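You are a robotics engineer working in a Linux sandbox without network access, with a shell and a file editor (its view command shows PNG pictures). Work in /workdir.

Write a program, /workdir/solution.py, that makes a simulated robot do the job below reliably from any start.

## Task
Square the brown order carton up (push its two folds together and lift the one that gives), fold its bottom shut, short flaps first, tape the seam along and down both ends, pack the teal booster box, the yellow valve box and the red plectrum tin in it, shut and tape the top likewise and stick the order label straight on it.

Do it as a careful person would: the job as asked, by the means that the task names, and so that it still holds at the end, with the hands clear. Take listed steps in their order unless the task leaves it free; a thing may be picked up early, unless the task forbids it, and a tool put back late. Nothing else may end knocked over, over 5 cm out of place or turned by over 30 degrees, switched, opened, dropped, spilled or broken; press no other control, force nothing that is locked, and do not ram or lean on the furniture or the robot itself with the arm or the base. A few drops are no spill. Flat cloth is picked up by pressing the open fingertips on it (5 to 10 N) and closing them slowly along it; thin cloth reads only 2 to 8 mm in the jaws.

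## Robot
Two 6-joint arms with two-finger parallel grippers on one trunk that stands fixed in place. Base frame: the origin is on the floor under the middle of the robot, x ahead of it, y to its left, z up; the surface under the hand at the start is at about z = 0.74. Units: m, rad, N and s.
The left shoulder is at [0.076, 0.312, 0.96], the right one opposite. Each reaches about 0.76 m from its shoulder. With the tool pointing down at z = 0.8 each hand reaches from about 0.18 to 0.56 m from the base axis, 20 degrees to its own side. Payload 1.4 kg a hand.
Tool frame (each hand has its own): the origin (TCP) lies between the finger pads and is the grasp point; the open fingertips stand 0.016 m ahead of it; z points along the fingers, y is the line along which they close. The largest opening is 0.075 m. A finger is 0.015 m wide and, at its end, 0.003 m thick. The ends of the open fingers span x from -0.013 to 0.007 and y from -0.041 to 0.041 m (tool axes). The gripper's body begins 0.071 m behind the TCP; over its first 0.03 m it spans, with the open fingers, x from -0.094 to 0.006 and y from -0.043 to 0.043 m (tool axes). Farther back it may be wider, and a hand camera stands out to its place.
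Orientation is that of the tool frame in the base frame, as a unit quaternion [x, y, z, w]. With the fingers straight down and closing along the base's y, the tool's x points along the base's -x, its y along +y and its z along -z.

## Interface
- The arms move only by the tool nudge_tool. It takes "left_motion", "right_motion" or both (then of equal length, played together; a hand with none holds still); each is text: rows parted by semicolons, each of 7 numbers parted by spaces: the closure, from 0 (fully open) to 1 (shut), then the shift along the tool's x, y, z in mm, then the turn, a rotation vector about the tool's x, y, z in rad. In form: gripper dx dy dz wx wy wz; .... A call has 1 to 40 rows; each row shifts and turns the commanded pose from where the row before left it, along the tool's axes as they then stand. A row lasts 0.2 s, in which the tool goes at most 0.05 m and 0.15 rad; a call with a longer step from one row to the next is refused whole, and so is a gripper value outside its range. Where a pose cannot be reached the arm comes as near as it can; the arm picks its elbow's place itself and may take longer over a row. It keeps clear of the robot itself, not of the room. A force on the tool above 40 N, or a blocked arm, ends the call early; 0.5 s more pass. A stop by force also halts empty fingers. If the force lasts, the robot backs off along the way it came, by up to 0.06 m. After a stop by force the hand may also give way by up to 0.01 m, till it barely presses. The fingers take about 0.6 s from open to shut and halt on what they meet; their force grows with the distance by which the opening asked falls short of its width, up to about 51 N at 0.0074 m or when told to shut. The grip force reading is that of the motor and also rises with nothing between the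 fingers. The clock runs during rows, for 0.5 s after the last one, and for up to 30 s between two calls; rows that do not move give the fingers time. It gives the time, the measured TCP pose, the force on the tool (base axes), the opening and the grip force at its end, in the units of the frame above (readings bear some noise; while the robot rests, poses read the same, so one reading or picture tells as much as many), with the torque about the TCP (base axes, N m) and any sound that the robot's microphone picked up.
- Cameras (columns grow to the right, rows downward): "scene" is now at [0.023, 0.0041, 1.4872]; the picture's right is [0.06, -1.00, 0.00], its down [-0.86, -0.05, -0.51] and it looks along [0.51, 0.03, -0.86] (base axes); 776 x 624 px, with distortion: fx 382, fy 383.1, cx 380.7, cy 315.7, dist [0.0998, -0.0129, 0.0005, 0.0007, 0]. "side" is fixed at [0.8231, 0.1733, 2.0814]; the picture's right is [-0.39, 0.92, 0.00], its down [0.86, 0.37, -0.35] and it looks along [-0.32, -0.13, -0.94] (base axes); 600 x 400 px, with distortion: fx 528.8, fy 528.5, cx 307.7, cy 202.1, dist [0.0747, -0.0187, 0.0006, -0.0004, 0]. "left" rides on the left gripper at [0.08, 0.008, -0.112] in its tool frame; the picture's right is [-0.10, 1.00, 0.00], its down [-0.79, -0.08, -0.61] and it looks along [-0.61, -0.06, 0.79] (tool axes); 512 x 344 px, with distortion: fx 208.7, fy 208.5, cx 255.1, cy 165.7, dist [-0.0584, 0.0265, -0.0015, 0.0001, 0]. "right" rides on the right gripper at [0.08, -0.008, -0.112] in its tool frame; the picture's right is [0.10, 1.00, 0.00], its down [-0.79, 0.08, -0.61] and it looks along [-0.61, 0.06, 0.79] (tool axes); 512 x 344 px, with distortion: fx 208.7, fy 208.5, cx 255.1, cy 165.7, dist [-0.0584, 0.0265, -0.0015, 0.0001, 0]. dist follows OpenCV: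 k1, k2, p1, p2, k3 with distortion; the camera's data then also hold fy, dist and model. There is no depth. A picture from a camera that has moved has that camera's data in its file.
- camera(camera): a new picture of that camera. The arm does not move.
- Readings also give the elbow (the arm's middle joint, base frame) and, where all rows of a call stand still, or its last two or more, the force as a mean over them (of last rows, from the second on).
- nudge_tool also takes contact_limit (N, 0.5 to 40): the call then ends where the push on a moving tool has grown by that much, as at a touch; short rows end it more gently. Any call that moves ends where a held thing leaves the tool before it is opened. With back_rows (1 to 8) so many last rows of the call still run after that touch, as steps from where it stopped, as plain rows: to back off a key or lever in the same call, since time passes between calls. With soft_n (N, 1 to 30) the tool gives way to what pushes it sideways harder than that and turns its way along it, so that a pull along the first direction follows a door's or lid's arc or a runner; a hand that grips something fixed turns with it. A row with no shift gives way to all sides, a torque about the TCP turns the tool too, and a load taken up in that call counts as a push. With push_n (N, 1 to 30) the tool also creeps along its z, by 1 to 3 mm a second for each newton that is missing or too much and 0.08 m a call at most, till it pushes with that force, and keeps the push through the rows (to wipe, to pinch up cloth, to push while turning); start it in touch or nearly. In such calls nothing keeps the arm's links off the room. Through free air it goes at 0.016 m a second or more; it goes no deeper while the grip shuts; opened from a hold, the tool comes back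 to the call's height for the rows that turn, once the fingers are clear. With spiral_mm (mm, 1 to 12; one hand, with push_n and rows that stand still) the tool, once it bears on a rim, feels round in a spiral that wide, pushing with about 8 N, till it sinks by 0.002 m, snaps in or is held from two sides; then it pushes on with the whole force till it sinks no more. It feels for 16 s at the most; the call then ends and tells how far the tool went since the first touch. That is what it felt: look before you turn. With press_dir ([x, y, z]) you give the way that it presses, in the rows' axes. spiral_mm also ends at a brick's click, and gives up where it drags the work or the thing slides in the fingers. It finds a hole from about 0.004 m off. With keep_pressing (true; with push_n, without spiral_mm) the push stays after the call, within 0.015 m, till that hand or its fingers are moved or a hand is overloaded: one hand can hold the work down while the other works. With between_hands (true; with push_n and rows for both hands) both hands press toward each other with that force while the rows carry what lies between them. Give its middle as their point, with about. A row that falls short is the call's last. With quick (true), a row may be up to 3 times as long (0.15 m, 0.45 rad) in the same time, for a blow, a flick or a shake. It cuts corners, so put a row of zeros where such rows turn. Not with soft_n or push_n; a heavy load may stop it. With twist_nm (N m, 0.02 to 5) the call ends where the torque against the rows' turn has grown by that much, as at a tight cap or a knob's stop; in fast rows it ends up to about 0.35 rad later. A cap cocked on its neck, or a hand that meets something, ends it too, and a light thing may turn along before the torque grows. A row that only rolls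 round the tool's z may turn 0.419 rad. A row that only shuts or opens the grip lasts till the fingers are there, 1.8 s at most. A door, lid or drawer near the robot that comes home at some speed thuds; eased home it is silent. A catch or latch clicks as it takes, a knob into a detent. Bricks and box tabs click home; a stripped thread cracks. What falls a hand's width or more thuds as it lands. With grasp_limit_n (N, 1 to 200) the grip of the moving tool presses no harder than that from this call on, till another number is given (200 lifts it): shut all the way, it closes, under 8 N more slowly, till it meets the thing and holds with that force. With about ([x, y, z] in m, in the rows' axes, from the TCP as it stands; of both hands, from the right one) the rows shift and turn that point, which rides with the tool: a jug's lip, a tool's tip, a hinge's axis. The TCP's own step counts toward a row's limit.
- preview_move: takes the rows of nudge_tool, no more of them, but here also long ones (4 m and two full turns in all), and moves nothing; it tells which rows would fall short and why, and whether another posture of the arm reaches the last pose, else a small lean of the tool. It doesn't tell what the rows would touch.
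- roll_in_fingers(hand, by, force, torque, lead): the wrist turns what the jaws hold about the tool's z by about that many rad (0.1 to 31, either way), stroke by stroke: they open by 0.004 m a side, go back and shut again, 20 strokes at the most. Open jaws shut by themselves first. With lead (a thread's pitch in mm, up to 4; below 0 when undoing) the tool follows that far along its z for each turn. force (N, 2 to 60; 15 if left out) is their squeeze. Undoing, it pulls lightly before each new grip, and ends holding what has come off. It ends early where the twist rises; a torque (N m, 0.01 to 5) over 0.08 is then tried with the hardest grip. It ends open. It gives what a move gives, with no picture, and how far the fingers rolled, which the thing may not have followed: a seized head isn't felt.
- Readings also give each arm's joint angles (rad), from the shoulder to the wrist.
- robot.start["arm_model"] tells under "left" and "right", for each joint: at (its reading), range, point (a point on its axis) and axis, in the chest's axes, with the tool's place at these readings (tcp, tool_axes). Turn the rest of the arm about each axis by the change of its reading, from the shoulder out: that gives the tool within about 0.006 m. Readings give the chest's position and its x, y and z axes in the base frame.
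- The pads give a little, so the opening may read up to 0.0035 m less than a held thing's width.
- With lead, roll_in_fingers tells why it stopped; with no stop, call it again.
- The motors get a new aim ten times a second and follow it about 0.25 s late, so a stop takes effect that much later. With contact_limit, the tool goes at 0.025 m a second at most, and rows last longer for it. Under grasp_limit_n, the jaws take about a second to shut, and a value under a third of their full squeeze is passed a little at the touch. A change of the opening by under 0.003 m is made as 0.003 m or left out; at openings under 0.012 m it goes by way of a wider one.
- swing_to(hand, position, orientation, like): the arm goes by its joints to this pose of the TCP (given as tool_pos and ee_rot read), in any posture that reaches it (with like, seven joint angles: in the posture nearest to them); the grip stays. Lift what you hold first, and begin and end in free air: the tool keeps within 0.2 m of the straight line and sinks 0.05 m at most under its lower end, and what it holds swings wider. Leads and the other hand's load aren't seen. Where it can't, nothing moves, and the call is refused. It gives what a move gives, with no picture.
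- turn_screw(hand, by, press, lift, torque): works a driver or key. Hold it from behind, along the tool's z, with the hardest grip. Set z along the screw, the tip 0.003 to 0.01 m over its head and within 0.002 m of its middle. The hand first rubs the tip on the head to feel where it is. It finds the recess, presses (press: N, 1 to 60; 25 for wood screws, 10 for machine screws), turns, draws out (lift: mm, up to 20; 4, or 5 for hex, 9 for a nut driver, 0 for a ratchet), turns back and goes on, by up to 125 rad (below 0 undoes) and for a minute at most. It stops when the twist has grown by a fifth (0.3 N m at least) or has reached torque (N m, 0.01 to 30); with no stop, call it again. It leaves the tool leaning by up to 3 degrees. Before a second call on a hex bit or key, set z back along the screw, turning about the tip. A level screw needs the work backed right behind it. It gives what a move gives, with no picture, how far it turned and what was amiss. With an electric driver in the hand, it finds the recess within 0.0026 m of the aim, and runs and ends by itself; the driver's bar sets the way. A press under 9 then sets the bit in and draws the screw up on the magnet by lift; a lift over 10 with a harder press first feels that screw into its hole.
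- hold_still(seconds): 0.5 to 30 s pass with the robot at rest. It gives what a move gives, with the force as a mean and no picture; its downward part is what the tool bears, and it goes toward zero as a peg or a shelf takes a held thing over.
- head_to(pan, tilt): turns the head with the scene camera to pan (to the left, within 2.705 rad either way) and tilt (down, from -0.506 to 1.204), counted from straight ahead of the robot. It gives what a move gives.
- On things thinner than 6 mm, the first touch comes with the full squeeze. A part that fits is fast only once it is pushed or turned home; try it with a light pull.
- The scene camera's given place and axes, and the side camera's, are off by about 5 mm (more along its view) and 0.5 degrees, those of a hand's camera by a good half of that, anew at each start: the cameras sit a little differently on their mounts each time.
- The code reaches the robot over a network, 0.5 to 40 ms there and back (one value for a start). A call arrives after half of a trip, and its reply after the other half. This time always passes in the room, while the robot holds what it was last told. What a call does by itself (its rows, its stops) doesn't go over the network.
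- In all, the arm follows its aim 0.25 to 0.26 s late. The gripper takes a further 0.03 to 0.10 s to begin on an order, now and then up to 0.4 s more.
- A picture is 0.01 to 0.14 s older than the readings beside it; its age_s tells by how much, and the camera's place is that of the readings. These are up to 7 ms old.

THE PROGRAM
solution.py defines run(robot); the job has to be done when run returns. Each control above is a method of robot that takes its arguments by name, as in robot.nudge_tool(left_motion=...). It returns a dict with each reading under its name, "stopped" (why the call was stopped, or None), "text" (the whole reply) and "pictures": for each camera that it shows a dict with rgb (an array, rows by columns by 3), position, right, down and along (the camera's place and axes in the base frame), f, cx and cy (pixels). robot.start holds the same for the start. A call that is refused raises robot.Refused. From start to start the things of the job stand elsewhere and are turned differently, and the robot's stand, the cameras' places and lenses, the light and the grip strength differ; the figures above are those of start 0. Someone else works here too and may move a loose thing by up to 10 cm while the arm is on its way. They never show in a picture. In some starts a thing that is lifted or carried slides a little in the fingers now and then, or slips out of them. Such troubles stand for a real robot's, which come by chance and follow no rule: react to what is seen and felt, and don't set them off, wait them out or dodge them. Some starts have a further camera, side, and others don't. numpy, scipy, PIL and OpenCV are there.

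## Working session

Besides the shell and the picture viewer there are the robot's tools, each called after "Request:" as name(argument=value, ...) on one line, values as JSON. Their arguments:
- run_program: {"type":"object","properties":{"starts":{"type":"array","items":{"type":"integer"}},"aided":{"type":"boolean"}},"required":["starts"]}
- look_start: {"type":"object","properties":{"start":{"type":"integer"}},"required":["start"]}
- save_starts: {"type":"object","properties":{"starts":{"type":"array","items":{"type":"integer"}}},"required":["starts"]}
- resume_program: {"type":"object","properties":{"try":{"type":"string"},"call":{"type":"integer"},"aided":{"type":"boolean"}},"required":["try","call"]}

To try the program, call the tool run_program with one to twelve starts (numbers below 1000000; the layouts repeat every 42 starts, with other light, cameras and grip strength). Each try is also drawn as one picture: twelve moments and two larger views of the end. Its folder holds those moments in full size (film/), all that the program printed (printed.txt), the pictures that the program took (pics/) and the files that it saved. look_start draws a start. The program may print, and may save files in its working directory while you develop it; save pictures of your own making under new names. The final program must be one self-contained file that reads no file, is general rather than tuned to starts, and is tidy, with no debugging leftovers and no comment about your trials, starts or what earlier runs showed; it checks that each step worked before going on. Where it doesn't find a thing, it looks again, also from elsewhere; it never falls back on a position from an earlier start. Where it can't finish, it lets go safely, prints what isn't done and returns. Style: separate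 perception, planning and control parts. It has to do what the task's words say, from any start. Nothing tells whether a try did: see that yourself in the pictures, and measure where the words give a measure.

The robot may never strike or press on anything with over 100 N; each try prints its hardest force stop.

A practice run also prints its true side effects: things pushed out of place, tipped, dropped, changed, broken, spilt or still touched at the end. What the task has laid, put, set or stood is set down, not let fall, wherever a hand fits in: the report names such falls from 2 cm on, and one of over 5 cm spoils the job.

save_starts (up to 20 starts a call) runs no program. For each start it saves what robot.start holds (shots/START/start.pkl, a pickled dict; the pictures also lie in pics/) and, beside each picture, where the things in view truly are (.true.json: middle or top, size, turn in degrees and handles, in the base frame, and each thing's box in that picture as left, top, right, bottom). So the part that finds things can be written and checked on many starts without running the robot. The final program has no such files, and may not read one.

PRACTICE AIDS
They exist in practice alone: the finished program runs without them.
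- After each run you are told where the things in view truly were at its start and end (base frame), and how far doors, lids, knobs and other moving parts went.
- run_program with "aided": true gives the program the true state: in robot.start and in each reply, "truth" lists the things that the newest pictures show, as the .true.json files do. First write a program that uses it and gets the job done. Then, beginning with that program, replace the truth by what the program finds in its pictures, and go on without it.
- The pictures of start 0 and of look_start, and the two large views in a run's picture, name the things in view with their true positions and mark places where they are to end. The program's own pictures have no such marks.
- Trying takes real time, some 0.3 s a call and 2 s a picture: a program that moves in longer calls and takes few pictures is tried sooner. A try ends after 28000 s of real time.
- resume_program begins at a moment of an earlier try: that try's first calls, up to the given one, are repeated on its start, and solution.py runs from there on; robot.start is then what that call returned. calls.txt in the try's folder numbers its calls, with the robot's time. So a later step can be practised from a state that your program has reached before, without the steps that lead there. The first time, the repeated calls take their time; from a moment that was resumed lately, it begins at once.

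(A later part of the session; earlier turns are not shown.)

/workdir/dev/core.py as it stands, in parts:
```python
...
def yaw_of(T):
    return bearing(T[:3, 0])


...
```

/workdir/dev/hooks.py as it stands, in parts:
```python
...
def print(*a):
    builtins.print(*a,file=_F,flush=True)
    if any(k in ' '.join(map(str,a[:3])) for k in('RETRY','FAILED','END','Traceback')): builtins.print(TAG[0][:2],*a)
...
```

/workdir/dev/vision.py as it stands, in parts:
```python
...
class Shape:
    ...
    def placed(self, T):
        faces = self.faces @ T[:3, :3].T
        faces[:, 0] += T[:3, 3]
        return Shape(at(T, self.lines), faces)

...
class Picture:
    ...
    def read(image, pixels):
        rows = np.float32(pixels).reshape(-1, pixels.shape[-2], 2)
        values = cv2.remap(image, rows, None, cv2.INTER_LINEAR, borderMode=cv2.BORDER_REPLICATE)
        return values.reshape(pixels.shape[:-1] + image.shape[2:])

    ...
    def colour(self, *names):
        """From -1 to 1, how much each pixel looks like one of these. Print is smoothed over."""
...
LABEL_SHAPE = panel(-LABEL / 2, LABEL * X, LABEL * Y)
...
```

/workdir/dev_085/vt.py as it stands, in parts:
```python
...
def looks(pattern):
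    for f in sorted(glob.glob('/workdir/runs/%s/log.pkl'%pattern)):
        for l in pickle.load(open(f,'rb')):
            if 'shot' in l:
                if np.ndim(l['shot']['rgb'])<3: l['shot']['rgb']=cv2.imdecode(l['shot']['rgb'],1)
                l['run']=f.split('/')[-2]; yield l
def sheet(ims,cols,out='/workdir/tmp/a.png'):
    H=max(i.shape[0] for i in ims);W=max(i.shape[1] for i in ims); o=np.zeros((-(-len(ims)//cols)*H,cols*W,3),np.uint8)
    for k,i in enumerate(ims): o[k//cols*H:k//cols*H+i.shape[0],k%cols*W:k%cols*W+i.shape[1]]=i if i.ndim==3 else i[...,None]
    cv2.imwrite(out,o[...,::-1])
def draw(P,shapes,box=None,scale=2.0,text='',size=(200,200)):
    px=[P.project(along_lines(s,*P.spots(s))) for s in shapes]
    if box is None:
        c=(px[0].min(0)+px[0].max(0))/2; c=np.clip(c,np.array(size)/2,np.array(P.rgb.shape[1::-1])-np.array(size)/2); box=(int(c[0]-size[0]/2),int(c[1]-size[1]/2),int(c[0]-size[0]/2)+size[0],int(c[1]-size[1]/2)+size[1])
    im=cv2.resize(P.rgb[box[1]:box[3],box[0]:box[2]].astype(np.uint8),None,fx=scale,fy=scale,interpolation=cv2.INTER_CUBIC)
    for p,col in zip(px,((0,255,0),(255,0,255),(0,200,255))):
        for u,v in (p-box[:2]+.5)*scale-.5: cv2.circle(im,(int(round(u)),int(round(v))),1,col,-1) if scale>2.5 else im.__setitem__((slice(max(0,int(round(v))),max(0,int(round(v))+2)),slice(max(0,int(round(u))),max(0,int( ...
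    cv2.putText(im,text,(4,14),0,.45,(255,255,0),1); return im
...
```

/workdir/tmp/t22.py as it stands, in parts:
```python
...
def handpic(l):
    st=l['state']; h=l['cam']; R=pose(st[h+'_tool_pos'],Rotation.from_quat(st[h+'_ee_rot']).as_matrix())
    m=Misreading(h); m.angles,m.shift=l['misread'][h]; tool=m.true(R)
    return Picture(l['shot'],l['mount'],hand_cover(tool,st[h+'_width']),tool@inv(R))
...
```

```bash
cd /workdir && cat dev/vision.py
```

```text
# ======================================================================================
# Perception: fitting shapes to pictures
# ======================================================================================
class Shape:
    """Edges (pairs of points) and the parallelograms (a corner and two sides) that may hide them."""

    def __init__(self, lines=(), faces=()):
        self.lines, self.faces = np.reshape(lines, (-1, 2, 3)), np.reshape(faces, (-1, 3, 3))

    def __add__(self, other):
        return Shape(np.vstack([self.lines, other.lines]), np.vstack([self.faces, other.faces]))

    def placed(self, T):
        faces = self.faces @ T[:3, :3].T
        faces[:, 0] += T[:3, 3]
        return Shape(at(T, self.lines), faces)

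    def hides(self, points, eye):
        corner, u, v = self.faces.transpose(1, 0, 2)
        normal, rays = np.cross(u, v), eye - points
        with np.errstate(divide='ignore', invalid='ignore'):
            part = ((corner * normal).sum(1) - points @ normal.T) / (rays @ normal.T)
            hits = points[:, None] + part[..., None] * rays[:, None] - corner
            a, b = ((hits * np.cross(p, q)).sum(2) / (normal * normal).sum(1) for p, q in ((v, normal), (normal, u)))
            return ((part * np.linalg.norm(rays, axis=1)[:, None] > 0.006) & (abs(a - 0.5) < 0.5) & (abs(b - 0.5) < 0.5)).any(1)

    def surface(self, spacing):
        def parts(side):
            n = max(1, round(np.linalg.norm(side) / spacing))
            return (np.arange(n) + 0.5) / n

        return np.array([corner + a * u + b * v for corner, u, v in self.faces for a in parts(u) for b in parts(v)])


def loop(points):
    return np.stack([points, np.roll(points, -1, axis=0)], 1)


def panel(corner, u, v):
    return Shape(loop(np.array([corner, corner + u, corner + u + v, corner + v])), [corner, u, v])


def block(size):
    low, sides = -np.asarray(size) / 2, np.diag(size)
    rolled = [np.roll(sides, k, axis=0) for k in range(3)]
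    return Shape([[low + i * v + j * w, low + i * v + j * w + u] for u, v, w in rolled for i in (0, 1) for j in (0, 1)],
                 [[low + i * u, v, w] for u, v, w in rolled for i in (0, 1)])


def ring(middle, radius, count=24):
    return middle + radius * np.array([heading(deg) for deg in np.arange(count) * 360 / count])


def drum(middle, radius, height):
    low, high = (ring(middle + way * height / 2 * Z, radius) for way in (-1, 1))
    return Shape(np.vstack([loop(low), loop(high)]), [[a, b - a, height * Z] for a, b in loop(low)]
                 + [[rim[k], rim[k + 2] - rim[k], rim[k - 10] - rim[k]] for rim in (low, high) for k in range(0, 12, 2)])


class Picture:
    """A camera's picture and the geometry that it was taken with. Its given pose is corrected for how it sits on its
    mount, and for where its carrier really is. It is blind behind each set of points in cover."""

    def __init__(self, shot, mount=np.eye(4), cover=(), carrier=np.eye(4)):
        self.rgb = np.asarray(shot['rgb'], np.float32)
        self.camera = carrier @ pose(shot['position'], np.column_stack([shot['right'], shot['down'], shot['along']])) @ mount
        self.focal = np.array([shot['f'], shot.get('fy', shot['f'])])
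        self.centre = np.array([shot['cx'], shot['cy']])
        self.dist = np.array(shot.get('dist', np.zeros(5)), float)
        self.sharp, self.soft = self._channels(0.6) * np.float32([1, 2.5, 1.5]), self._channels(1.2)
        self.free = np.ones(self.rgb.shape[:2], np.float32)
        for points in cover:
            cv2.fillConvexPoly(self.free, cv2.convexHull(np.int32(self.project(points))), 0)
        self.free = cv2.erode(self.free, np.ones((7, 7)), borderValue=0)

    def _channels(self, blur):
        """Lightness, red over green, and green over blue, all as logarithms: shadows change only the first."""
        red, green, blue = np.log(cv2.GaussianBlur(self.rgb, (0, 0), blur) + 8).transpose(2, 0, 1)
        return np.dstack([(red + green + blue) / 3, red - green, green - blue])

    def near_edge(self):
        """For each of eight directions, from -1 to 1: how near each pixel is to a straight edge that runs that way."""
        layers = []
        for along, across in ((heading(deg)[:2], heading(deg + 90)[:2]) for deg in np.arange(0, 180, 22.5)):
            grid = np.dstack(np.meshgrid(*[np.arange(-6, 7)] * 2))
            kernel = grid @ across * np.exp(-(grid @ across / 1.2) ** 2 - (grid @ along / 5) ** 2)
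            step = np.linalg.norm(cv2.filter2D(self.sharp, -1, 2 * kernel / np.abs(kernel).sum()), axis=2)
            layers.append(cv2.GaussianBlur(cv2.dilate(np.float32(above(step, 0.11, 0.06)), np.ones((4, 4))), (0, 0), 2) * self.free)
        return np.vstack(layers)

    def project(self, points):
        local = at(inv(self.camera), points)
        depth = np.maximum(local[..., 2], 1e-3)
        x, y = np.clip(local[..., 0] / depth, -2, 2), np.clip(local[..., 1] / depth, -2, 2)
        k1, k2, p1, p2, k3 = self.dist
        r2 = x * x + y * y
        gain = 1 + r2 * (k1 + r2 * (k2 + r2 * k3))
        bent = np.stack([x * gain + 2 * p1 * x * y + p2 * (r2 + 2 * x * x), y * gain + p1 * (r2 + 2 * y * y) + 2 * p2 * x * y], -1)
        return bent * self.focal + self.centre

    @staticmethod
    def read(image, pixels):
        rows = np.float32(pixels).reshape(-1, pixels.shape[-2], 2)
        values = cv2.remap(image, rows, None, cv2.INTER_LINEAR, borderMode=cv2.BORDER_REPLICATE)
        return values.reshape(pixels.shape[:-1] + image.shape[2:])

    def sample(self, image, points):
        return self.read(image, self.project(points))

    def spots(self, shape):
        """Places every few pixels along the visible edges: the number of each one's edge, and how far along that it is."""
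        ends = self.project(shape.lines)
        counts = np.clip(np.round(np.linalg.norm(ends[:, 1] - ends[:, 0], axis=1) / 4), 1, 150).astype(int)
        index, part = np.repeat(np.arange(len(counts)), counts), np.concatenate([(np.arange(n) + 0.5) / n for n in counts])
        points = along_lines(shape, index, part)
        seen = (self.sample(self.free, points) > 0.5) & ~shape.hides(points, self.camera[:3, 3])
        return index[seen], part[seen]

    def edges_across(self, shape, index, part, offsets, likeness=None):
        """For each such place its pixel and normal, and how clear an edge the picture has at each offset from it.
        With a likeness, only edges count at which that changes too."""
        pixels = self.project(along_lines(shape, index, part))
        along = self.project(along_lines(shape, index, part + 0.01)) - pixels
        along /= np.linalg.norm(along, axis=1, keepdims=True) + 1e-9
        normal = along[:, ::-1] * (1, -1)

        def across(image, shift):
            strip = pixels[:, None] + (offsets[:, None] + shift) * normal[:, None]
            return sum(self.read(image, strip + k * along[:, None]) for k in (-2.5, -1.25, 0, 1.25, 2.5)) / 5

        before, after = across(self.sharp, -1), across(self.sharp, 1)
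        step = np.linalg.norm(after - before, axis=2)
        plain = step * (np.exp(before[..., 0]) + np.exp(after[..., 0]))
        peak = (plain > np.roll(plain, 1, axis=1)) & (plain >= np.roll(plain, -1, axis=1))
        peak[:, [0, -1]] = False
        border = 1 if likeness is None else abs(across(likeness, 2) - across(likeness, -2)) / 2
        return pixels, normal, peak * border * step ** 2 / (step ** 2 + 0.07 ** 2)

    def judge(self, shape):
        """How well the picture bears out the visible edges: summed over their length, and as a mean from 0 to 1.
        Edges that fall together count once."""
        index, part = self.spots(shape)
        if not len(index):
            return 0.0, 0.0
        offsets = np.arange(-2.5, 2.6, FINE)
        pixels, _, clear = self.edges_across(shape, index, part, offsets)
        support, weight = (clear * np.exp(-offsets ** 2 / 3)).max(1), 1 / np.exp(-cdist(pixels, pixels, 'sqeuclidean') / 8).sum(1)
        return weight @ (support - 0.4), np.average(support, weights=weight)

    def pulls(self, shapes, offsets, likeness):
        """For places on the first shape's edges: how far off the other shapes' are, and the picture's edges there."""
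        index, part = self.spots(shapes[0])
        check(len(index) > 8, 'the thing is out of view')
        pixels, normal, clear = self.edges_across(shapes[0], index, part, offsets, likeness)
        moved = self.project(np.array([along_lines(shape, index, part) for shape in shapes[1:]]))
        return ((moved - pixels) * normal).sum(2).T, clear

    def fit(self, shape_of, start, spread, windows=(3, 2, 1.2, 0.8), likeness=None):
        return fit_edges([(self, shape_of, likeness)], start, spread, windows)

    def share(self, patches, T):
        """How well the points of the patches, placed so, lie on their likenesses, as far as they are in view."""
        free = np.array([self.sample(self.free, at(T, points)).mean() for _, points in patches])
        check(free.mean() > 0.15, 'the thing is out of view')
        return sum(self.sample(likeness * self.free, at(T, points)).mean() for likeness, points in patches) / free.sum()

    def on_edges(self, shape, index, part, shifts=ZERO):
        """For places on a shape's edges, shifted so: how near each is to an edge of the picture that runs the same way."""
        run = np.diff(self.project(shape.lines), axis=1)[index, 0]
        layer = np.round(np.arctan2(run[:, 1], run[:, 0]) / np.pi * 8) % 8
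        pixels = self.project(shifts + along_lines(shape, index, part))
        rows = np.clip(pixels[..., 1], 0, len(self.rgb) - 1) + layer * len(self.rgb)
        return self.read(self.near_edge, np.stack([pixels[..., 0], rows], -1))

    def search(self, patches, level, xs, ys, yaws, outline=None):
        """The pose in which the points of each patch lie best on their likeness, and the outline on edges."""
        def outline_fits(places, deg):
            shape = outline.placed(pose(places.mean(0), turn(Z, deg)))
            index, part = (values[::3] for values in self.spots(shape))
            return self.on_edges(shape, index, part, places[:, None] - places.mean(0)).mean(1) if len(index) else 0.0

        def score(places, deg):
            return (sum(self.sample(likeness, places[:, None] + points @ turn(Z, deg).T).mean(1) for likeness, points in patches)
                    + (1.5 * outline_fits(places, deg) if outline else 0))

        patches = [(likeness * self.free, points) for likeness, points in patches]
        grids = [np.arange(*grid) for grid in (xs, ys, yaws)]
        for shrink in (3, 9, None):
            places = level_grid(*grids[:2], level).reshape(-1, 3)
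            scores = np.array([score(places, deg) for deg in grids[2]])
            row, column = np.unravel_index(scores.argmax(), scores.shape)
            found = (*places[column, :2], grids[2][row])
            if not shrink:
                return flat_pose(*found, level)
            grids = [value + np.arange(-4, 5) * grid[2] / shrink for value, grid in zip(found, (xs, ys, yaws))]

    def adjust(self, shape, T, spread, likeness=None, windows=(4, 2.5, 1.5, 1, 0.7)):
        """The pose near this one at which the shape's edges lie on the picture's. The spread is in m and degrees."""
        return T @ small_pose(*self.fit(lambda *error: shape.placed(T @ small_pose(*error)), np.zeros(6), spread, windows, likeness))

    def colour(self, *names):
        """From -1 to 1, how much each pixel looks like one of these. Print is smoothed over."""
        light, red, yellow = self.soft.transpose(2, 0, 1)
        light = light - np.percentile(light, 70)
        limits = {'red': [(red, 0.48, 0.12), (red - 1.5 * yellow, 0.05, 0.12)], 'teal': [(-red, 0.2, 0.12)],
                  'yellow': [(yellow - 2 * red, 0.3, 0.15), (yellow, 0.75, 0.15)],
                  'orange': [(red, 0.36, 0.06), (yellow, 0.58, 0.08), (2.5 * red - yellow, 0.0, 0.1)],
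                  'white': [(light, -0.3, 0.15), (-yellow, -0.27, 0.06)], 'dark': [(-light, 0.45, 0.15), (-yellow, -0.22, 0.06)]}
        likeness = np.float32(np.max([np.min([above(*limit) for limit in limits[name]], axis=0) for name in names], axis=0))
        return cv2.morphologyEx(likeness, cv2.MORPH_CLOSE, cv2.getStructuringElement(cv2.MORPH_ELLIPSE, (7, 7)))


FINE = 0.25                                                  # pixels between samples across an edge


def fit_edges(views, start, spread, windows):
    """The numbers, about so far from the given ones, for which each view's shape has its edges on its picture's."""
    start, spread = np.array(start, float), np.array(spread, float)
    change, nudges = np.zeros(len(start)), np.eye(len(start) + 1, len(start), -1) * 0.01
    for window in windows:
        offsets, more = np.arange(-3.5 * window, 3.5 * window, FINE), np.zeros(len(start))
        moves, clear = map(np.vstack, zip(*(picture.pulls([shape_of(*start + (change + d) * spread) for d in nudges], offsets, likeness)
                                            for picture, shape_of, likeness in views)))
        slope = moves / 0.01
        for _ in range(12):
            pull = clear * np.exp(-0.5 * ((offsets - (slope @ more)[:, None]) / window) ** 2)
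            weight = 1 / (pull.sum(1) + 0.15) / (2 * window) ** 2
            more = np.linalg.solve((slope.T * weight * pull.sum(1)) @ slope + np.eye(len(start)),
                                   slope.T @ (weight * (pull @ offsets)) - change)
        change += more
    return start + change * spread


def small_pose(x, y, z, *spin):
    return pose([x, y, z], Rotation.from_rotvec(np.radians(spin)).as_matrix())


def along_lines(shape, index, part):
    lines = shape.lines[index]
    return lines[:, 0] + part[:, None] * (lines[:, 1] - lines[:, 0])


def level_grid(xs, ys, level):
    return np.stack(np.meshgrid(xs, ys, [level], indexing='ij'), -1)[:, :, 0]


def above(values, limit, softness):
    """From -1 well below the limit to 1 well above it."""
    return np.clip((values - limit) / softness, -1, 1)


# ======================================================================================
# Perception: the shapes and colours of the things
# ======================================================================================
PLATE = panel(np.array([-0.079, -0.432, 0.86]), 0.241 * X, 0.864 * Y)


def hand_cover(tool, width):
    """The fingers and the body of a gripper."""
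    finger = np.vstack([corners((-0.013, -0.001, 0.012), (0.007, 0.003, 0.017)), corners((-0.03, -0.001, -0.03), (0.007, 0.012, -0.03)),
                        corners((-0.08, -0.001, -0.07), (0.007, 0.024, -0.055))]) + width / 2 * Y
    return [at(tool, part) for part in (finger, finger * (1, -1, 1), corners((-0.094, -0.05, -0.14), (0.008, 0.05, -0.066)))]


def find_mount(picture):
    """How the head camera really sits, from the outline of the plate that the robot's arms stand on."""
    def plate(*error):
        return PLATE.placed(picture.camera @ inv(small_pose(*error)) @ inv(picture.camera))

    middle = level_grid(np.arange(0.02, 0.13, 0.01), np.arange(-0.15, 0.15, 0.01), 0.86).reshape(-1, 3)
    grey = np.median(picture.sample(picture.soft, middle), axis=0)[1:]
    slope = np.linalg.norm(np.dstack(np.gradient(picture.soft, axis=(0, 1))), axis=2)
    _, regions = cv2.connectedComponents(np.uint8((slope < 0.04) & (np.linalg.norm(picture.soft[..., 1:] - grey, axis=2) < 0.17)))
    own = np.median(picture.sample(np.float32(regions), middle))
    likeness = 2 * cv2.morphologyEx(cv2.dilate(np.float32(regions == own), np.ones((3, 3))), cv2.MORPH_CLOSE, np.ones((5, 5))) - 1
    return small_pose(*picture.fit(plate, np.zeros(6), (0.005, 0.005, 0.01, 0.5, 0.5, 0.5), (8, 5, 3, 2, 1.2, 0.8, 0.6), likeness))


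def find_misreading(hand, sights, shape):
    """How an arm's readings are off and how its camera sits, from its pictures of a shape whose place is known.
    A sight is a picture and the tool's reading. Also tells how well the pictures agree then."""
    def seen(picture, reading, *numbers):
        carrier = Misreading(hand, numbers[:9]).true(reading) @ inv(reading)
        return shape.placed(picture.camera @ inv(carrier @ picture.camera @ small_pose(*numbers[9:])))

    def outline_fits(numbers):
        return sum(picture.on_edges(view(*numbers), *spots).sum() for (picture, view, _), spots in zip(views, outlines))

    views = [(picture, functools.partial(seen, picture, reading), None) for picture, reading in sights if len(picture.spots(shape)[0]) > 40]
    check(len(views) > 2, 'the hand does not see the carton')
    outlines = [picture.spots(shape) for picture, *_ in views]
    wrists = itertools.product(np.arange(-7, 7.1, 1.75), np.arange(-4.5, 4.6, 1.5), np.arange(-6, 6.1, 2))
    start = max((np.r_[ZERO, wrist, np.zeros(9)] for wrist in wrists), key=outline_fits)
    numbers = fit_edges(views, start, (*Misreading.DOUBT, 0.0025, 0.0025, 0.004, 0.3, 0.3, 0.3), (6, 4, 3, 2, 1.5, 1))
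    return numbers[:9], small_pose(*numbers[9:]), np.mean([picture.judge(view(*numbers))[1] for picture, view, _ in views])


def arm_cover(hand, tool, width):
    joints, cube = chain(hand, nearest_posture(hand, tool))[1], corners(-0.045 * np.ones(3), 0.045 * np.ones(3))
    links = [np.vstack([a + cube, b + cube]) for a, b in zip(joints, [*joints[1:5], at(tool, (-0.044, 0, -0.12))])]
    return links + hand_cover(tool, width) + [at(tool, corners((0, -0.02, -0.135), (0.1, 0.02, -0.09)))]


def tube_shape(angle, upper=(0, 0, 0, 0), lower=True):
    """The carton standing round its middle. The upper flaps' angles: left and right end, left and right flank."""
    across = WIDTH / 2 * heading(angle)
    inner = np.array([-LENGTH / 2 * X + across, -LENGTH / 2 * X - across, LENGTH / 2 * X - across, LENGTH / 2 * X + across])
    shape = Shape()
    for (start, end), folded, long in zip(loop(inner), np.take(upper, (0, 3, 1, 2)), (0, 1, 0, 1)):
        along = unit(end - start)
        out, half = np.cross(along, Z), (HEIGHT + 0.001) / 2 - BOARD * (1 - long)
        start, side = start + BOARD * out, end - start
        wall = panel(start - half * Z, side, 2 * half * Z)
        up = cos(folded) * Z - sin(folded) * out
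        hinge = start + half * Z + BOARD / 2 * (np.cross(along, up) - out) + SLOT * along
        flap = panel(hinge, side - 2 * SLOT * along, (FLAP + 0.0015 * long) * up)
        foot = panel(start - half * Z + SLOT * along, side - 2 * SLOT * along, -(FLAP + 0.0015 * long) * Z)
        shape += Shape(flap.lines[int(folded < 25):], flap.faces) + Shape(wall.lines[[3] if lower else [0, 3]], wall.faces)
        shape += Shape(foot.lines[1:], foot.faces) if lower else Shape()
    return shape


SLOT = 0.002


def lying_tube(angle):
    return tube_shape(angle).placed(pose(BOARD * Z + WIDTH / 2 * (cos(angle) * X + sin(angle) * Z), turn(X, 90)))


OPEN, SHUT = (0, 0, 0, 0), (93, 93, 90, 90)
STAGES = (OPEN, (93, 93, 0, 0), (93, 93, 0, 54), (93, 93, 54, 54), SHUT)
ON_END = block((BOTTOM_UP, 2 * FLANK - 0.001, 2 * END - 0.001)).placed(pose(END * Z))


def standing_carton(level, flaps, angle=90):
    """Taped shut, it is a plain block."""
    if tuple(flaps) == SHUT:
        return block((2 * END - 0.001, 2 * FLANK - 0.001, level)).placed(pose(level / 2 * Z))
    return tube_shape(angle, flaps, level == BOTTOM_UP).placed(pose((level - (HEIGHT + 0.001) / 2) * Z))


def card_likeness(picture):
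    """Card is a little redder than the table's wood, in light and shade alike. Tape and deep shadow tell nothing."""
    light, red, yellow = picture.soft.transpose(2, 0, 1)
    table = picture.sample(picture.soft, level_grid(np.arange(0.38, 0.8, 0.01), np.arange(-0.5, 0.3, 0.01), TABLE)).reshape(-1, 3)
    table = table[table[:, 2] > 0.7 * np.median(table[:, 2])]
    tint = red - 0.5 * yellow - np.percentile(table[:, 1] - 0.5 * table[:, 2], 30)
    likeness = np.minimum(above(tint, 0.03, 0.02), above(yellow, 0.55 * np.median(table[:, 2]), 0.04))
    likeness[(red > np.median(table[:, 1]) + 0.25) | (light < np.median(table[:, 0]) - 1.5)] = 0
    return likeness


Sighting = collections.namedtuple('Sighting', 'pose shape angles evidence support')


def fit_carton(picture, shape_of, T, angle, doubt):
    """The shape depends on the angle between the walls."""
    x, y, yaw, angle = picture.fit(lambda x, y, yaw, angle: shape_of(angle).placed(flat_pose(x, y, yaw)),
                                   (*T[:2, 3], yaw_of(T), angle), (0.01, 0.01, 4, doubt))
    T, shape = flat_pose(x, y, yaw), shape_of(angle)
    return Sighting(T, shape, angle, *picture.judge(shape.placed(T)))


def best_sighting(sightings):
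    return max(sightings, key=lambda sighting: sighting.evidence)


def search_carton(picture, likeness, shape, yaws):
    return picture.search([(likeness, shape.surface(0.035))], TABLE, (0.26, 0.66, 0.015), (-0.27, 0.28, 0.015), yaws, shape)


def find_tube(picture, yaws):
    """The carton flat or lying as a tube, with the angle that it is opened to."""
    likeness = card_likeness(picture)
    return best_sighting(fit_carton(picture, lying_tube, search_carton(picture, likeness, lying_tube(angle), yaws), angle, doubt)
                         for angle, doubt in [(2, 0.5), *[(deg, 5) for deg in (15, 30, 45, 60)], *[(deg, 2.5) for deg in (72, 80, 87, 94, 101)]])


def find_carton(picture, level, yaws, stages=STAGES):
    """The standing carton, with the angles of its upper flaps."""
    likeness, found = card_likeness(picture), []

    def fit(flaps, T):
        return fit_carton(picture, functools.partial(standing_carton, level, flaps), T, 90, 2)._replace(angles=flaps)

    for flaps in stages:
        found.append(fit(np.array(flaps), search_carton(picture, likeness, standing_carton(level, flaps), yaws)))
    best = best_sighting(found)
    for _ in range(2 * (len(stages) > 1 and tuple(best.angles) != SHUT)):
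        flaps = best.angles
        for k in (3, 2, 1, 0):
            options = [np.where(np.arange(4) == k, angle, flaps) for angle in range(-9, 110 if k < 2 else 91, 3)]
            flaps = max(options, key=lambda option: picture.judge(standing_carton(level, option).placed(best.pose))[0]
                        - 3 * (abs(option[k] - flaps[k]) > 12))
        best = fit(flaps, best.pose)
    return best


def find_carton_on_end(picture, yaws):
    """Half turned over, with its taped bottom towards the robot (1) or away from it (-1)."""
    found = fit_carton(picture, lambda _: ON_END, search_carton(picture, card_likeness(picture), ON_END, yaws), 90, 1)
    taped = taped_part(picture, found.pose, [(along - BOTTOM_UP / 2, 2 * END) for along in (0.01, 0.02, 0.03)], 0.15) > 0.5
    return found._replace(angles=1 if taped else -1)


def along_the_seam(level):
    return [(along, level + BOARD / 2) for along in np.arange(-0.1, 0.101, 0.01)]


def taped_part(picture, C, places, contrast):
    """Of these places (along the carton, height) on its middle line. Tape is yellower than the card beside it."""
    yellow = picture.sample(picture.soft[..., 2], at(C, [[(x, aside, z) for aside in (-0.055, -0.007, 0.007, 0.055)] for x, z in places]))
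    note(np.percentile(yellow[:, 1:3].min(1) - yellow[:, [0, 3]].min(1), [10, 50]).round(2))
    return np.mean(yellow[:, 1:3].min(1) > yellow[:, [0, 3]].min(1) + contrast)


def tape_runs_down(picture, C, level):
    """The near end, which is mostly in the shade."""
    places = [[(-END, aside, level - down) for aside in (-0.007, 0.007, -0.055, -0.042, 0.042, 0.055)] for down in (0.012, 0.02, 0.028)]
    warmth = picture.sample(picture.soft, at(C, places))[..., 1:].sum(2)
    note(np.median(warmth[:, :2].mean(1) - warmth[:, 2:].mean(1)))
    return np.median(warmth[:, :2].mean(1) - warmth[:, 2:].mean(1)) > 0.08


TAPE_ROLL = drum(ROLL, ROLL_RADIUS, 0.048) + Shape(loop(ring(ROLL + 0.025 * Z, 0.0375)))
GUN = block((0.122, 0.021, 0.032)).placed(pose(0.003 * X)) + TAPE_ROLL + drum(ROLLER, ROLLER_RADIUS, 0.048)
GUN_TOPS = (('red', level_grid(np.arange(-0.05, 0.06, 0.01), (-0.006, 0.006), 0.016).reshape(-1, 3)),
            ('red', np.vstack([ring(ROLL + 0.025 * Z, radius, 12) for radius in (0.012, 0.03)])), ('orange', ring(ROLL + 0.024 * Z, 0.046)))
LABEL_SHAPE = panel(-LABEL / 2, LABEL * X, LABEL * Y)
LABEL_TOPS = (('white', LABEL_SHAPE.surface(0.01)),
              ('dark', np.array([[x, y, -0.002] for x in np.arange(-0.02, 0.07, 0.01) for y in (-0.045, 0.045)]
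                                + [[0.066, y, -0.002] for y in np.arange(-0.04, 0.041, 0.01)])))
FROM_THE_HEAD = (0.005, 0.005, 0.0005, 0.1, 0.1, 4)         # doubt about the pose of a thing that lies level
FROM_THE_HAND = (0.006, 0.006, 0.006, 2.5, 2.5, 4)
ON_THE_TRAY = (0.006, 0.006, 0.001, 1, 1, 4)
ANYWHERE = ((0.2, 0.85, 0.012), (-0.6, 0.48, 0.012))


def around(T, distance=0.03, angle=15):
    """Search ranges round a pose."""
    return *[(v - distance, v + distance + 0.001, distance / 6) for v in T[:2, 3]], (yaw_of(T) - angle, yaw_of(T) + angle + 1, angle / 3)


def find_coloured(picture, shape, tops, outline, level, ranges, doubt, least=0.45):
    """The pose of a thing, first by the colours of its top, then by its outline."""
    patches = [(picture.colour(name), points) for name, points in tops]
    T = picture.adjust(shape, picture.search(patches, level, *ranges), doubt, picture.colour(*outline))
    match = picture.share(patches, T)
    note(match)
    check(match > least, 'the thing is not there')
    return flat_pose(*T[:2, 3], yaw_of(T), T[2, 3])


def find_gun(picture, ranges, doubt):
    return find_coloured(picture, GUN, GUN_TOPS, ('red', 'orange'), GUN_LEVEL, ranges, doubt)


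def find_label(picture, ranges, doubt):
    return find_coloured(picture, LABEL_SHAPE, LABEL_TOPS, ('white',), LABEL_LEVEL, ranges, doubt)


def find_item(name, picture, ranges, doubt):
    """Its print takes up much of its face."""
    colour, shape, level = name.split()[0], block(ITEMS[name]), TRAY_LEVEL + ITEMS[name][2] / 2
    return find_coloured(picture, shape, [(colour, shape.surface(0.014))], (colour, 'white'), level, ranges, doubt, 0.3)


def find_table_edge(picture):
    """How far ahead the table begins."""
    xs = np.arange(0.14, 0.42, 0.002)
    light = np.log(picture.sample(picture.rgb, level_grid(xs, np.arange(-0.45, 0.25, 0.004), TABLE))[..., 0] + 10)
    return xs[last_step(light)] - 0.004


def find_table_end(picture, edge, within):
    """Where the table ends on the right."""
    ys = np.arange(within - 0.25, within, 0.002)
    light = np.log(picture.sample(picture.rgb, level_grid(np.arange(edge + 0.02, edge + 0.2, 0.004), ys, TABLE))[..., 0] + 10)
    return ys[last_step(light.T)] - 0.004


def last_step(light):
    """The last row at which all the columns get much lighter."""
    steps = np.median(light[6:] - light[:-6], axis=1)
    return 3 + np.flatnonzero(steps > 0.5 * steps.max())[-1]


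def find_clutter(picture, edge):
    """Points round whatever stands on the table and is less brown than it."""
    xs, ys = np.arange(edge + 0.015, 0.75, 0.004), np.arange(-0.33, 0.40, 0.004)
    colours = cv2.blur(picture.sample(picture.rgb, level_grid(xs, ys, TABLE)), (3, 3))
    blueness = (colours[..., 2] + 3) / (colours[..., 0] + 3)
    other = (blueness > 1.45 * np.percentile(blueness, 30)).astype(np.uint8)
    other = cv2.morphologyEx(other, cv2.MORPH_OPEN, np.ones((3, 3), np.uint8))
    rows, columns = np.nonzero(other - cv2.erode(other, np.ones((3, 3), np.uint8)))
    return np.column_stack([xs[rows], ys[columns]])
```

```bash
cd /workdir && cat > tmp/t40.py <<'E'
exec(open('/workdir/tmp/t22.py').read().split("if __name__")[0])
ims=[]
for l in looks('086_start14'):
    if l['what']=='label_at_hand' and l['t']<1220:
        P=handpic(l); t=l['truth'].get('order label'); E=l['args'][0]
        print(l['t'],E[:3,3],yaw_of(E),t and (t['centre'],t['yaw']), l['state']['right_tool_pos'])
        im=draw(P,[LABEL_SHAPE.placed(E)],box=(0,0,512,344),scale=1.2); ims.append(im)
        ims.append(cv2.resize(np.uint8(np.dstack([P.colour('white')*127+128,P.colour('dark')*127+128,P.free*255])),None,fx=1.2,fy=1.2))
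sheet(ims[:4],2)
E
python3 tmp/t40.py
```

```text
1136.4 [ 0.727 -0.144  0.815] -3.512882440924414 ([0.727, -0.144, 0.815], -94.0) [0.6216, -0.1349, 0.9067]
1138.8 [ 0.727 -0.144  0.815] -3.512882440924414 ([0.727, -0.144, 0.815], -94.0) [0.6306, -0.1371, 0.8351]
1214.7 [ 0.727 -0.144  0.815] -3.6168916911749607 ([0.727, -0.144, 0.815], -94.0) [0.6208, -0.1356, 0.9062]
1217.1 [ 0.727 -0.144  0.815] -3.6168916911749607 ([0.727, -0.144, 0.815], -94.0) [0.6306, -0.1361, 0.8344]
```

View /workdir/tmp/a.png

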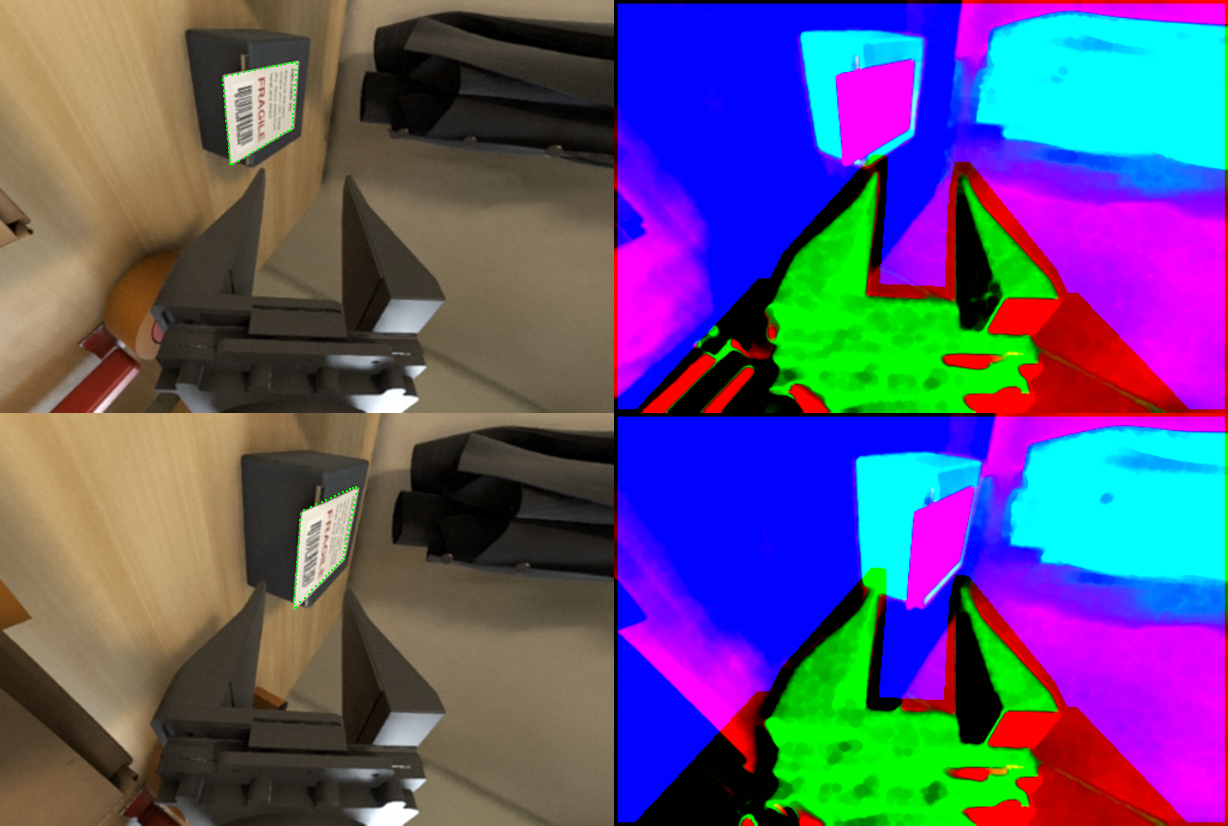

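```bash
cd /workdir && cat dev/at.py dev/q.py; python3 dev/q.py 086_start24 446 463 right | cut -c1-250; grep -n " 45[0-9]\.\| 46[01]\." runs/086_start24/calls.txt | cut -c1-200; ls runs/086_start24/film | head -20; for r in runs/08[56]_*; do echo $r; grep -A30 "^14:" $r/detail.txt | grep -E "plan|> carton " | head -8 | cut -c1-70; done
```

```text
"""at.py RUN t0 t1 [cam] [x0 y0 x1 y1] : montage of the pictures taken between two robot times"""
import sys,glob,json,os
from PIL import Image,ImageDraw
run,t0,t1=sys.argv[1],float(sys.argv[2]),float(sys.argv[3]); cam=sys.argv[4] if len(sys.argv)>4 else 'scene'
box=tuple(map(int,sys.argv[5:9])) if len(sys.argv)>8 else (200,130,600,430) if cam=='scene' else None
d='/workdir/runs/'+run
ts=[float(c.split()[1]) for c in open(d+'/calls.txt') if c[0].isdigit() and c.split()[3]=='camera']
fs=sorted([f for f in glob.glob(d+'/pics/*.png') if not os.path.basename(f).startswith('000_')],key=lambda f:int(os.path.basename(f).split('_')[0]))
ts=ts[len(ts)-len(fs):]
sel=[(t,f) for t,f in zip(ts,fs) if t0<=t<=t1 and cam in f][:12]
ims=[]
for t,f in sel:
    im=Image.open(f).convert('RGB'); im=im.crop(box) if box else im; ImageDraw.Draw(im).text((3,3),'%.1f'%t,fill=(255,0,255)); ims.append(im)
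w,h=ims[0].size; n=min(len(ims),max(1,1600//w)); W=Image.new('RGB',(w*n,h*((len(ims)+n-1)//n)))
for i,im in enumerate(ims): W.paste(im,(w*(i%n),h*(i//n)))
W.save('/workdir/tmp/a.png'); print(len(ims),len(ts),len(fs))
"""q.py RUN t0 t1 hand : joints read and aimed at"""
import sys
exec(open('/workdir/dev/vt.py').read())
run,t0,t1,h=sys.argv[1],float(sys.argv[2]),float(sys.argv[3]),sys.argv[4]
for l in pickle.load(open('/workdir/runs/%s/log.pkl'%run,'rb')):
    if 'goal' in l and t0<=l['t']<=t1:
        s=l['state']; R=pose(s[h+'_tool_pos'],Rotation.from_quat(s[h+'_ee_rot']).as_matrix())
        print(l['t'],R[:3,3],solve(h,R)[0].round(2),'aim-read',(solve(h,l['aim'][h])[0]-solve(h,R)[0]).round(2),'goal-read',(solve(h,l['goal'][h][0])[0]-solve(h,R)[0]).round(2),np.array(s[h+'_wrist_force']).round())
446.2 [ 0.466 -0.5    0.877] [-0.63  0.51  1.69  0.7   1.36  1.79] aim-read [ 0.01  0.02 -0.01 -0.02 -0.02  0.02] goal-read [ 0.05  0.17 -0.21  0.23 -0.04  0.03] [-6.  4. -0.]
448.3 [ 0.474 -0.5    0.785] [-0.62  0.71  1.76  0.42  1.36  1.78] aim-read [ 0.01  0.02  0.01 -0.02 -0.02 -0.01] goal-read [ 0.05  0.16 -0.24  0.26 -0.04  0.02] [ 0. -2.  1.]
449.6 [ 0.475 -0.5    0.785] [-0.62  0.71  1.77  0.42  1.36  1.78] aim-read [ 0.01  0.02  0.01 -0.01 -0.02 -0.01] goal-read [ 0.05  0.16 -0.24  0.27 -0.04  0.02] [-1. -1.  4.]
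452.6 [ 0.483 -0.499  0.99 ] [-0.62  0.48  1.28  1.12  1.33  1.78] aim-read [ 0.   -0.05 -0.02  0.02 -0.05 -0.  ] goal-read [ 0.04  0.18 -0.24  0.26 -0.02  0.02] [ 1. -1. -6.]
459.5 [ 0.437 -0.196  1.177] [ 0.   -0.3   1.9   0.25  0.75 -0.63] aim-read [0. 0. 0. 0. 0. 0.] goal-read [-0.03  0.16 -0.09  0.13 -0.07 -0.05] [-1. -0. -2.]
461.6 [ 0.437 -0.197  1.166] [ 0.   -0.29  1.9   0.28  0.77 -0.62] aim-read [0. 0. 0. 0. 0. 0.] goal-read [-0.03  0.16 -0.09  0.13 -0.07 -0.05] [-1. -0. -3.]
462.3 [ 0.437 -0.198  1.163] [ 0.   -0.29  1.9   0.29  0.77 -0.62] aim-read [ 0.   -0.   -0.   -0.01  0.   -0.  ] goal-read [-0.02  0.16 -0.09  0.12 -0.07 -0.05] [ 0. -0. -3.]
306:306 452.6 s nudge_tool
307:307 452.7 s preview_move
308:308 459.5 s nudge_tool
309:309 459.6 s preview_move
310:310 461.6 s nudge_tool
311:311 461.6 s preview_move
00_0s.png
01_59s.png
02_237s.png
03_330s.png
04_415s.png
05_508s.png
06_582s.png
07_633s.png
08_684s.png
09_729s.png
10_765s.png
11_812s.png
runs/085_start10
runs/085_start11
   > carton 1109.9 [420 -19] -30 93 93 90 90 err [2 1] 0.5 90  sup 0.7
   plan [0.42 0.  ] -20.0 -1 0 0.0
   > carton 1139.3 [422  -7] -26 93 93 90 90 err [3 0] 0.1 90  sup 0.7
   plan [ 0.422 -0.007] -25.9834 -1 0 0.0681
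runs/085_start12
   > carton 1116.3 [419 -26] -28 93 93 90 90 err [ 4 -1] 0.6 90  sup 0
   plan [0.4  0.04] -10.0 -1 0 0.0
   > carton 1139.1 [408  39] -14 93 93 90 90 err [4 0] 0.1 90 bt=90 rt
   > carton 1202.9 [408  38] -14 93 93 90 90 err [3 0] 0.3 90 bt=90 rt
runs/085_start13
runs/085_start17
   plan [0.421 0.008] -27.7266 -1 0 0.0
   > carton 1299.3 [418   8] -28 93 93 90 90 err [2 1] 0.1 90  sup 0.8
runs/085_start20
   plan [ 0.421 -0.027] -26.3902 -1 12 0.64
   > carton 1162.3 [421 -26] -27 93 93 90 90 err [3 1] 0.2 90  sup 0.8
runs/085_start31
   plan [0.44 0.02] -30.0 -1 0 0.0865
   > carton 1156.1 [441  14] -30 93 93 90 90 err [ 3 -1] 0.6 90 rt=90 
   plan [0.441 0.014] -30.2333 -1 0 0.2986
   plan [0.441 0.014] -30.2775 -1 0 0.2765
   plan [0.441 0.014] -30.0832 -1 0 0.2873
   > carton 1280.3 [440  15] -30 93 93 90 90 err [ 3 -1] 0.8 90  sup 0
   plan [0.44  0.015] -30.1523 -1 0 0.2539
runs/085_start4
   plan [ 0.428 -0.09 ] -30.0114 -1 -12 1.0497
   > carton 1289.1 [ 371 -303] -86 90 6 66 42 err [ 6 -2] 0.6 90 bb=90
runs/085_start41
runs/085_start6
runs/085_start8
   plan [0.4  0.06] -10.0 -1 0 0.0181
   > carton 1070.5 [405  56] -15 93 93 90 90 err [4 0] -0.0 90 rt=90 s
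runs/085_start9
   plan [0.38 0.04] -20.0 -1 0 0.0
   > carton 1106.1 [385  34] -24 93 93 90 90 err [3 1] 1.0 90 bt=90 rt
runs/086_start0
   plan [0.42 0.04] -10.0 -1 0 0.0151
   > carton 1085.7 [423  37] -14 93 93 90 90 err [3 0] 0.4 90 rt=90 su
   plan [0.423 0.037] -13.6195 -1 0 0.0113
runs/086_start10
   > carton 1320.7 [ 432 -102] -26 93 93 90 90 err [4 0] -0.2 90 ft=90
   plan [ 0.432 -0.102] -26.2013 -1 0 0.2725
   > carton 1384.8 [ 430 -103] -26 108 90 54 42 err [ 6 -1] -0.1 90 ft
runs/086_start14
   > carton 1062.0 [430 -28] -31 93 93 90 90 err [2 0] 0.5 90  sup 0.8
   plan [ 0.42 -0.04] 10.0 1 0 0.0893
   > carton 1088.8 [421 -34] -14 93 93 90 90 err [ 4 -1] 0.3 90  sup 0
   plan [ 0.42 -0.04] 10.0 1 0 0.0852
   > carton 1109.5 [422 -41] -3 93 93 90 90 err [ 3 -1] 0.9 90 ft=90 s
   plan [ 0.42 -0.04] 10.0 1 0 0.0887
   plan [ 0.42 -0.04] 10.0 1 0 0.0871
   plan [ 0.42 -0.04] 10.0 1 0 0.0884
runs/086_start15
   > carton 1019.1 [421 -25] -28 93 93 90 90 err [3 0] 0.7 90  sup 0.7
   plan [ 0.36 -0.02] 0.0 -1 0 0.2328
   > carton 1045.6 [375 -19] -16 93 93 90 90 err [3 1] 0.0 90 ft=90 su
   plan [ 0.36 -0.02] 0.0 -1 0 0.2079
   > carton 1065.5 [369 -20] -13 93 93 90 90 err [3 0] 0.4 90 ft=90 su
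   plan [ 0.36 -0.02] 0.0 -1 0 0.2344
   > carton 1140.9 [365 -19] -12 99 90 54 42 err [6 1] 0.5 90 ft=90 su
runs/086_start16
   > carton 1073.4 [431 -25] -28 93 93 90 90 err [ 4 -1] 0.5 90  sup 0
   plan [ 0.431 -0.025] -28.476 -1 12 0.64
   > carton 1137.3 [431 -24] -29 93 93 90 90 err [3 0] 0.8 90  sup 0.7
runs/086_start18
   plan [0.38 0.02] -20.0 -1 0 0.1041
   > carton 1042.4 [382  14] -25 93 93 90 90 err [ 4 -1] 0.5 90 rt=90 
   plan [0.382 0.014] -24.545 -1 0 0.698
   > carton 1112.4 [384  13] -25 93 93 90 90 err [ 3 -1] 0.2 90 rt=90 
runs/086_start19
   plan [0.44 0.04] -10.0 -1 0 0.014
   > carton 1094.2 [446  38] -13 93 93 90 90 err [4 0] 0.1 90  sup 0.8
   plan [0.446 0.038] -12.895 -1 0 0.017
runs/086_start21
   > carton 1056.5 [405  58] -24 93 93 90 90 err [2 1] 0.7 90 bt=90 rt
   plan [0.4  0.14] 0.0 -1 12 0.64
   > carton 1091.0 [404 140] -3 93 93 90 90 err [2 1] 0.2 90 bt=90 rt=
   plan [0.404 0.14 ] -2.7596 -1 12 0.64
   > carton 1151.7 [402 142] -3 93 93 90 90 err [3 1] -0.0 90 bt=90 rt
runs/086_start22
   plan [ 0.423 -0.029] -29.0867 -1 12 0.64
runs/086_start23
   plan [0.44 0.  ] -10.0 -1 0 0.0304
   > carton 1112.0 [437 -12] -21 93 93 90 90 err [4 0] -0.1 90  sup 0.
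   plan [0.44 0.  ] -10.0 -1 0 0.0319
   plan [0.44 0.  ] -10.0 -1 0 0.0279
   > carton 1208.7 [440  -8] -18 93 93 90 90 err [4 0] -0.3 90  sup 0.
runs/086_start24
runs/086_start41
```

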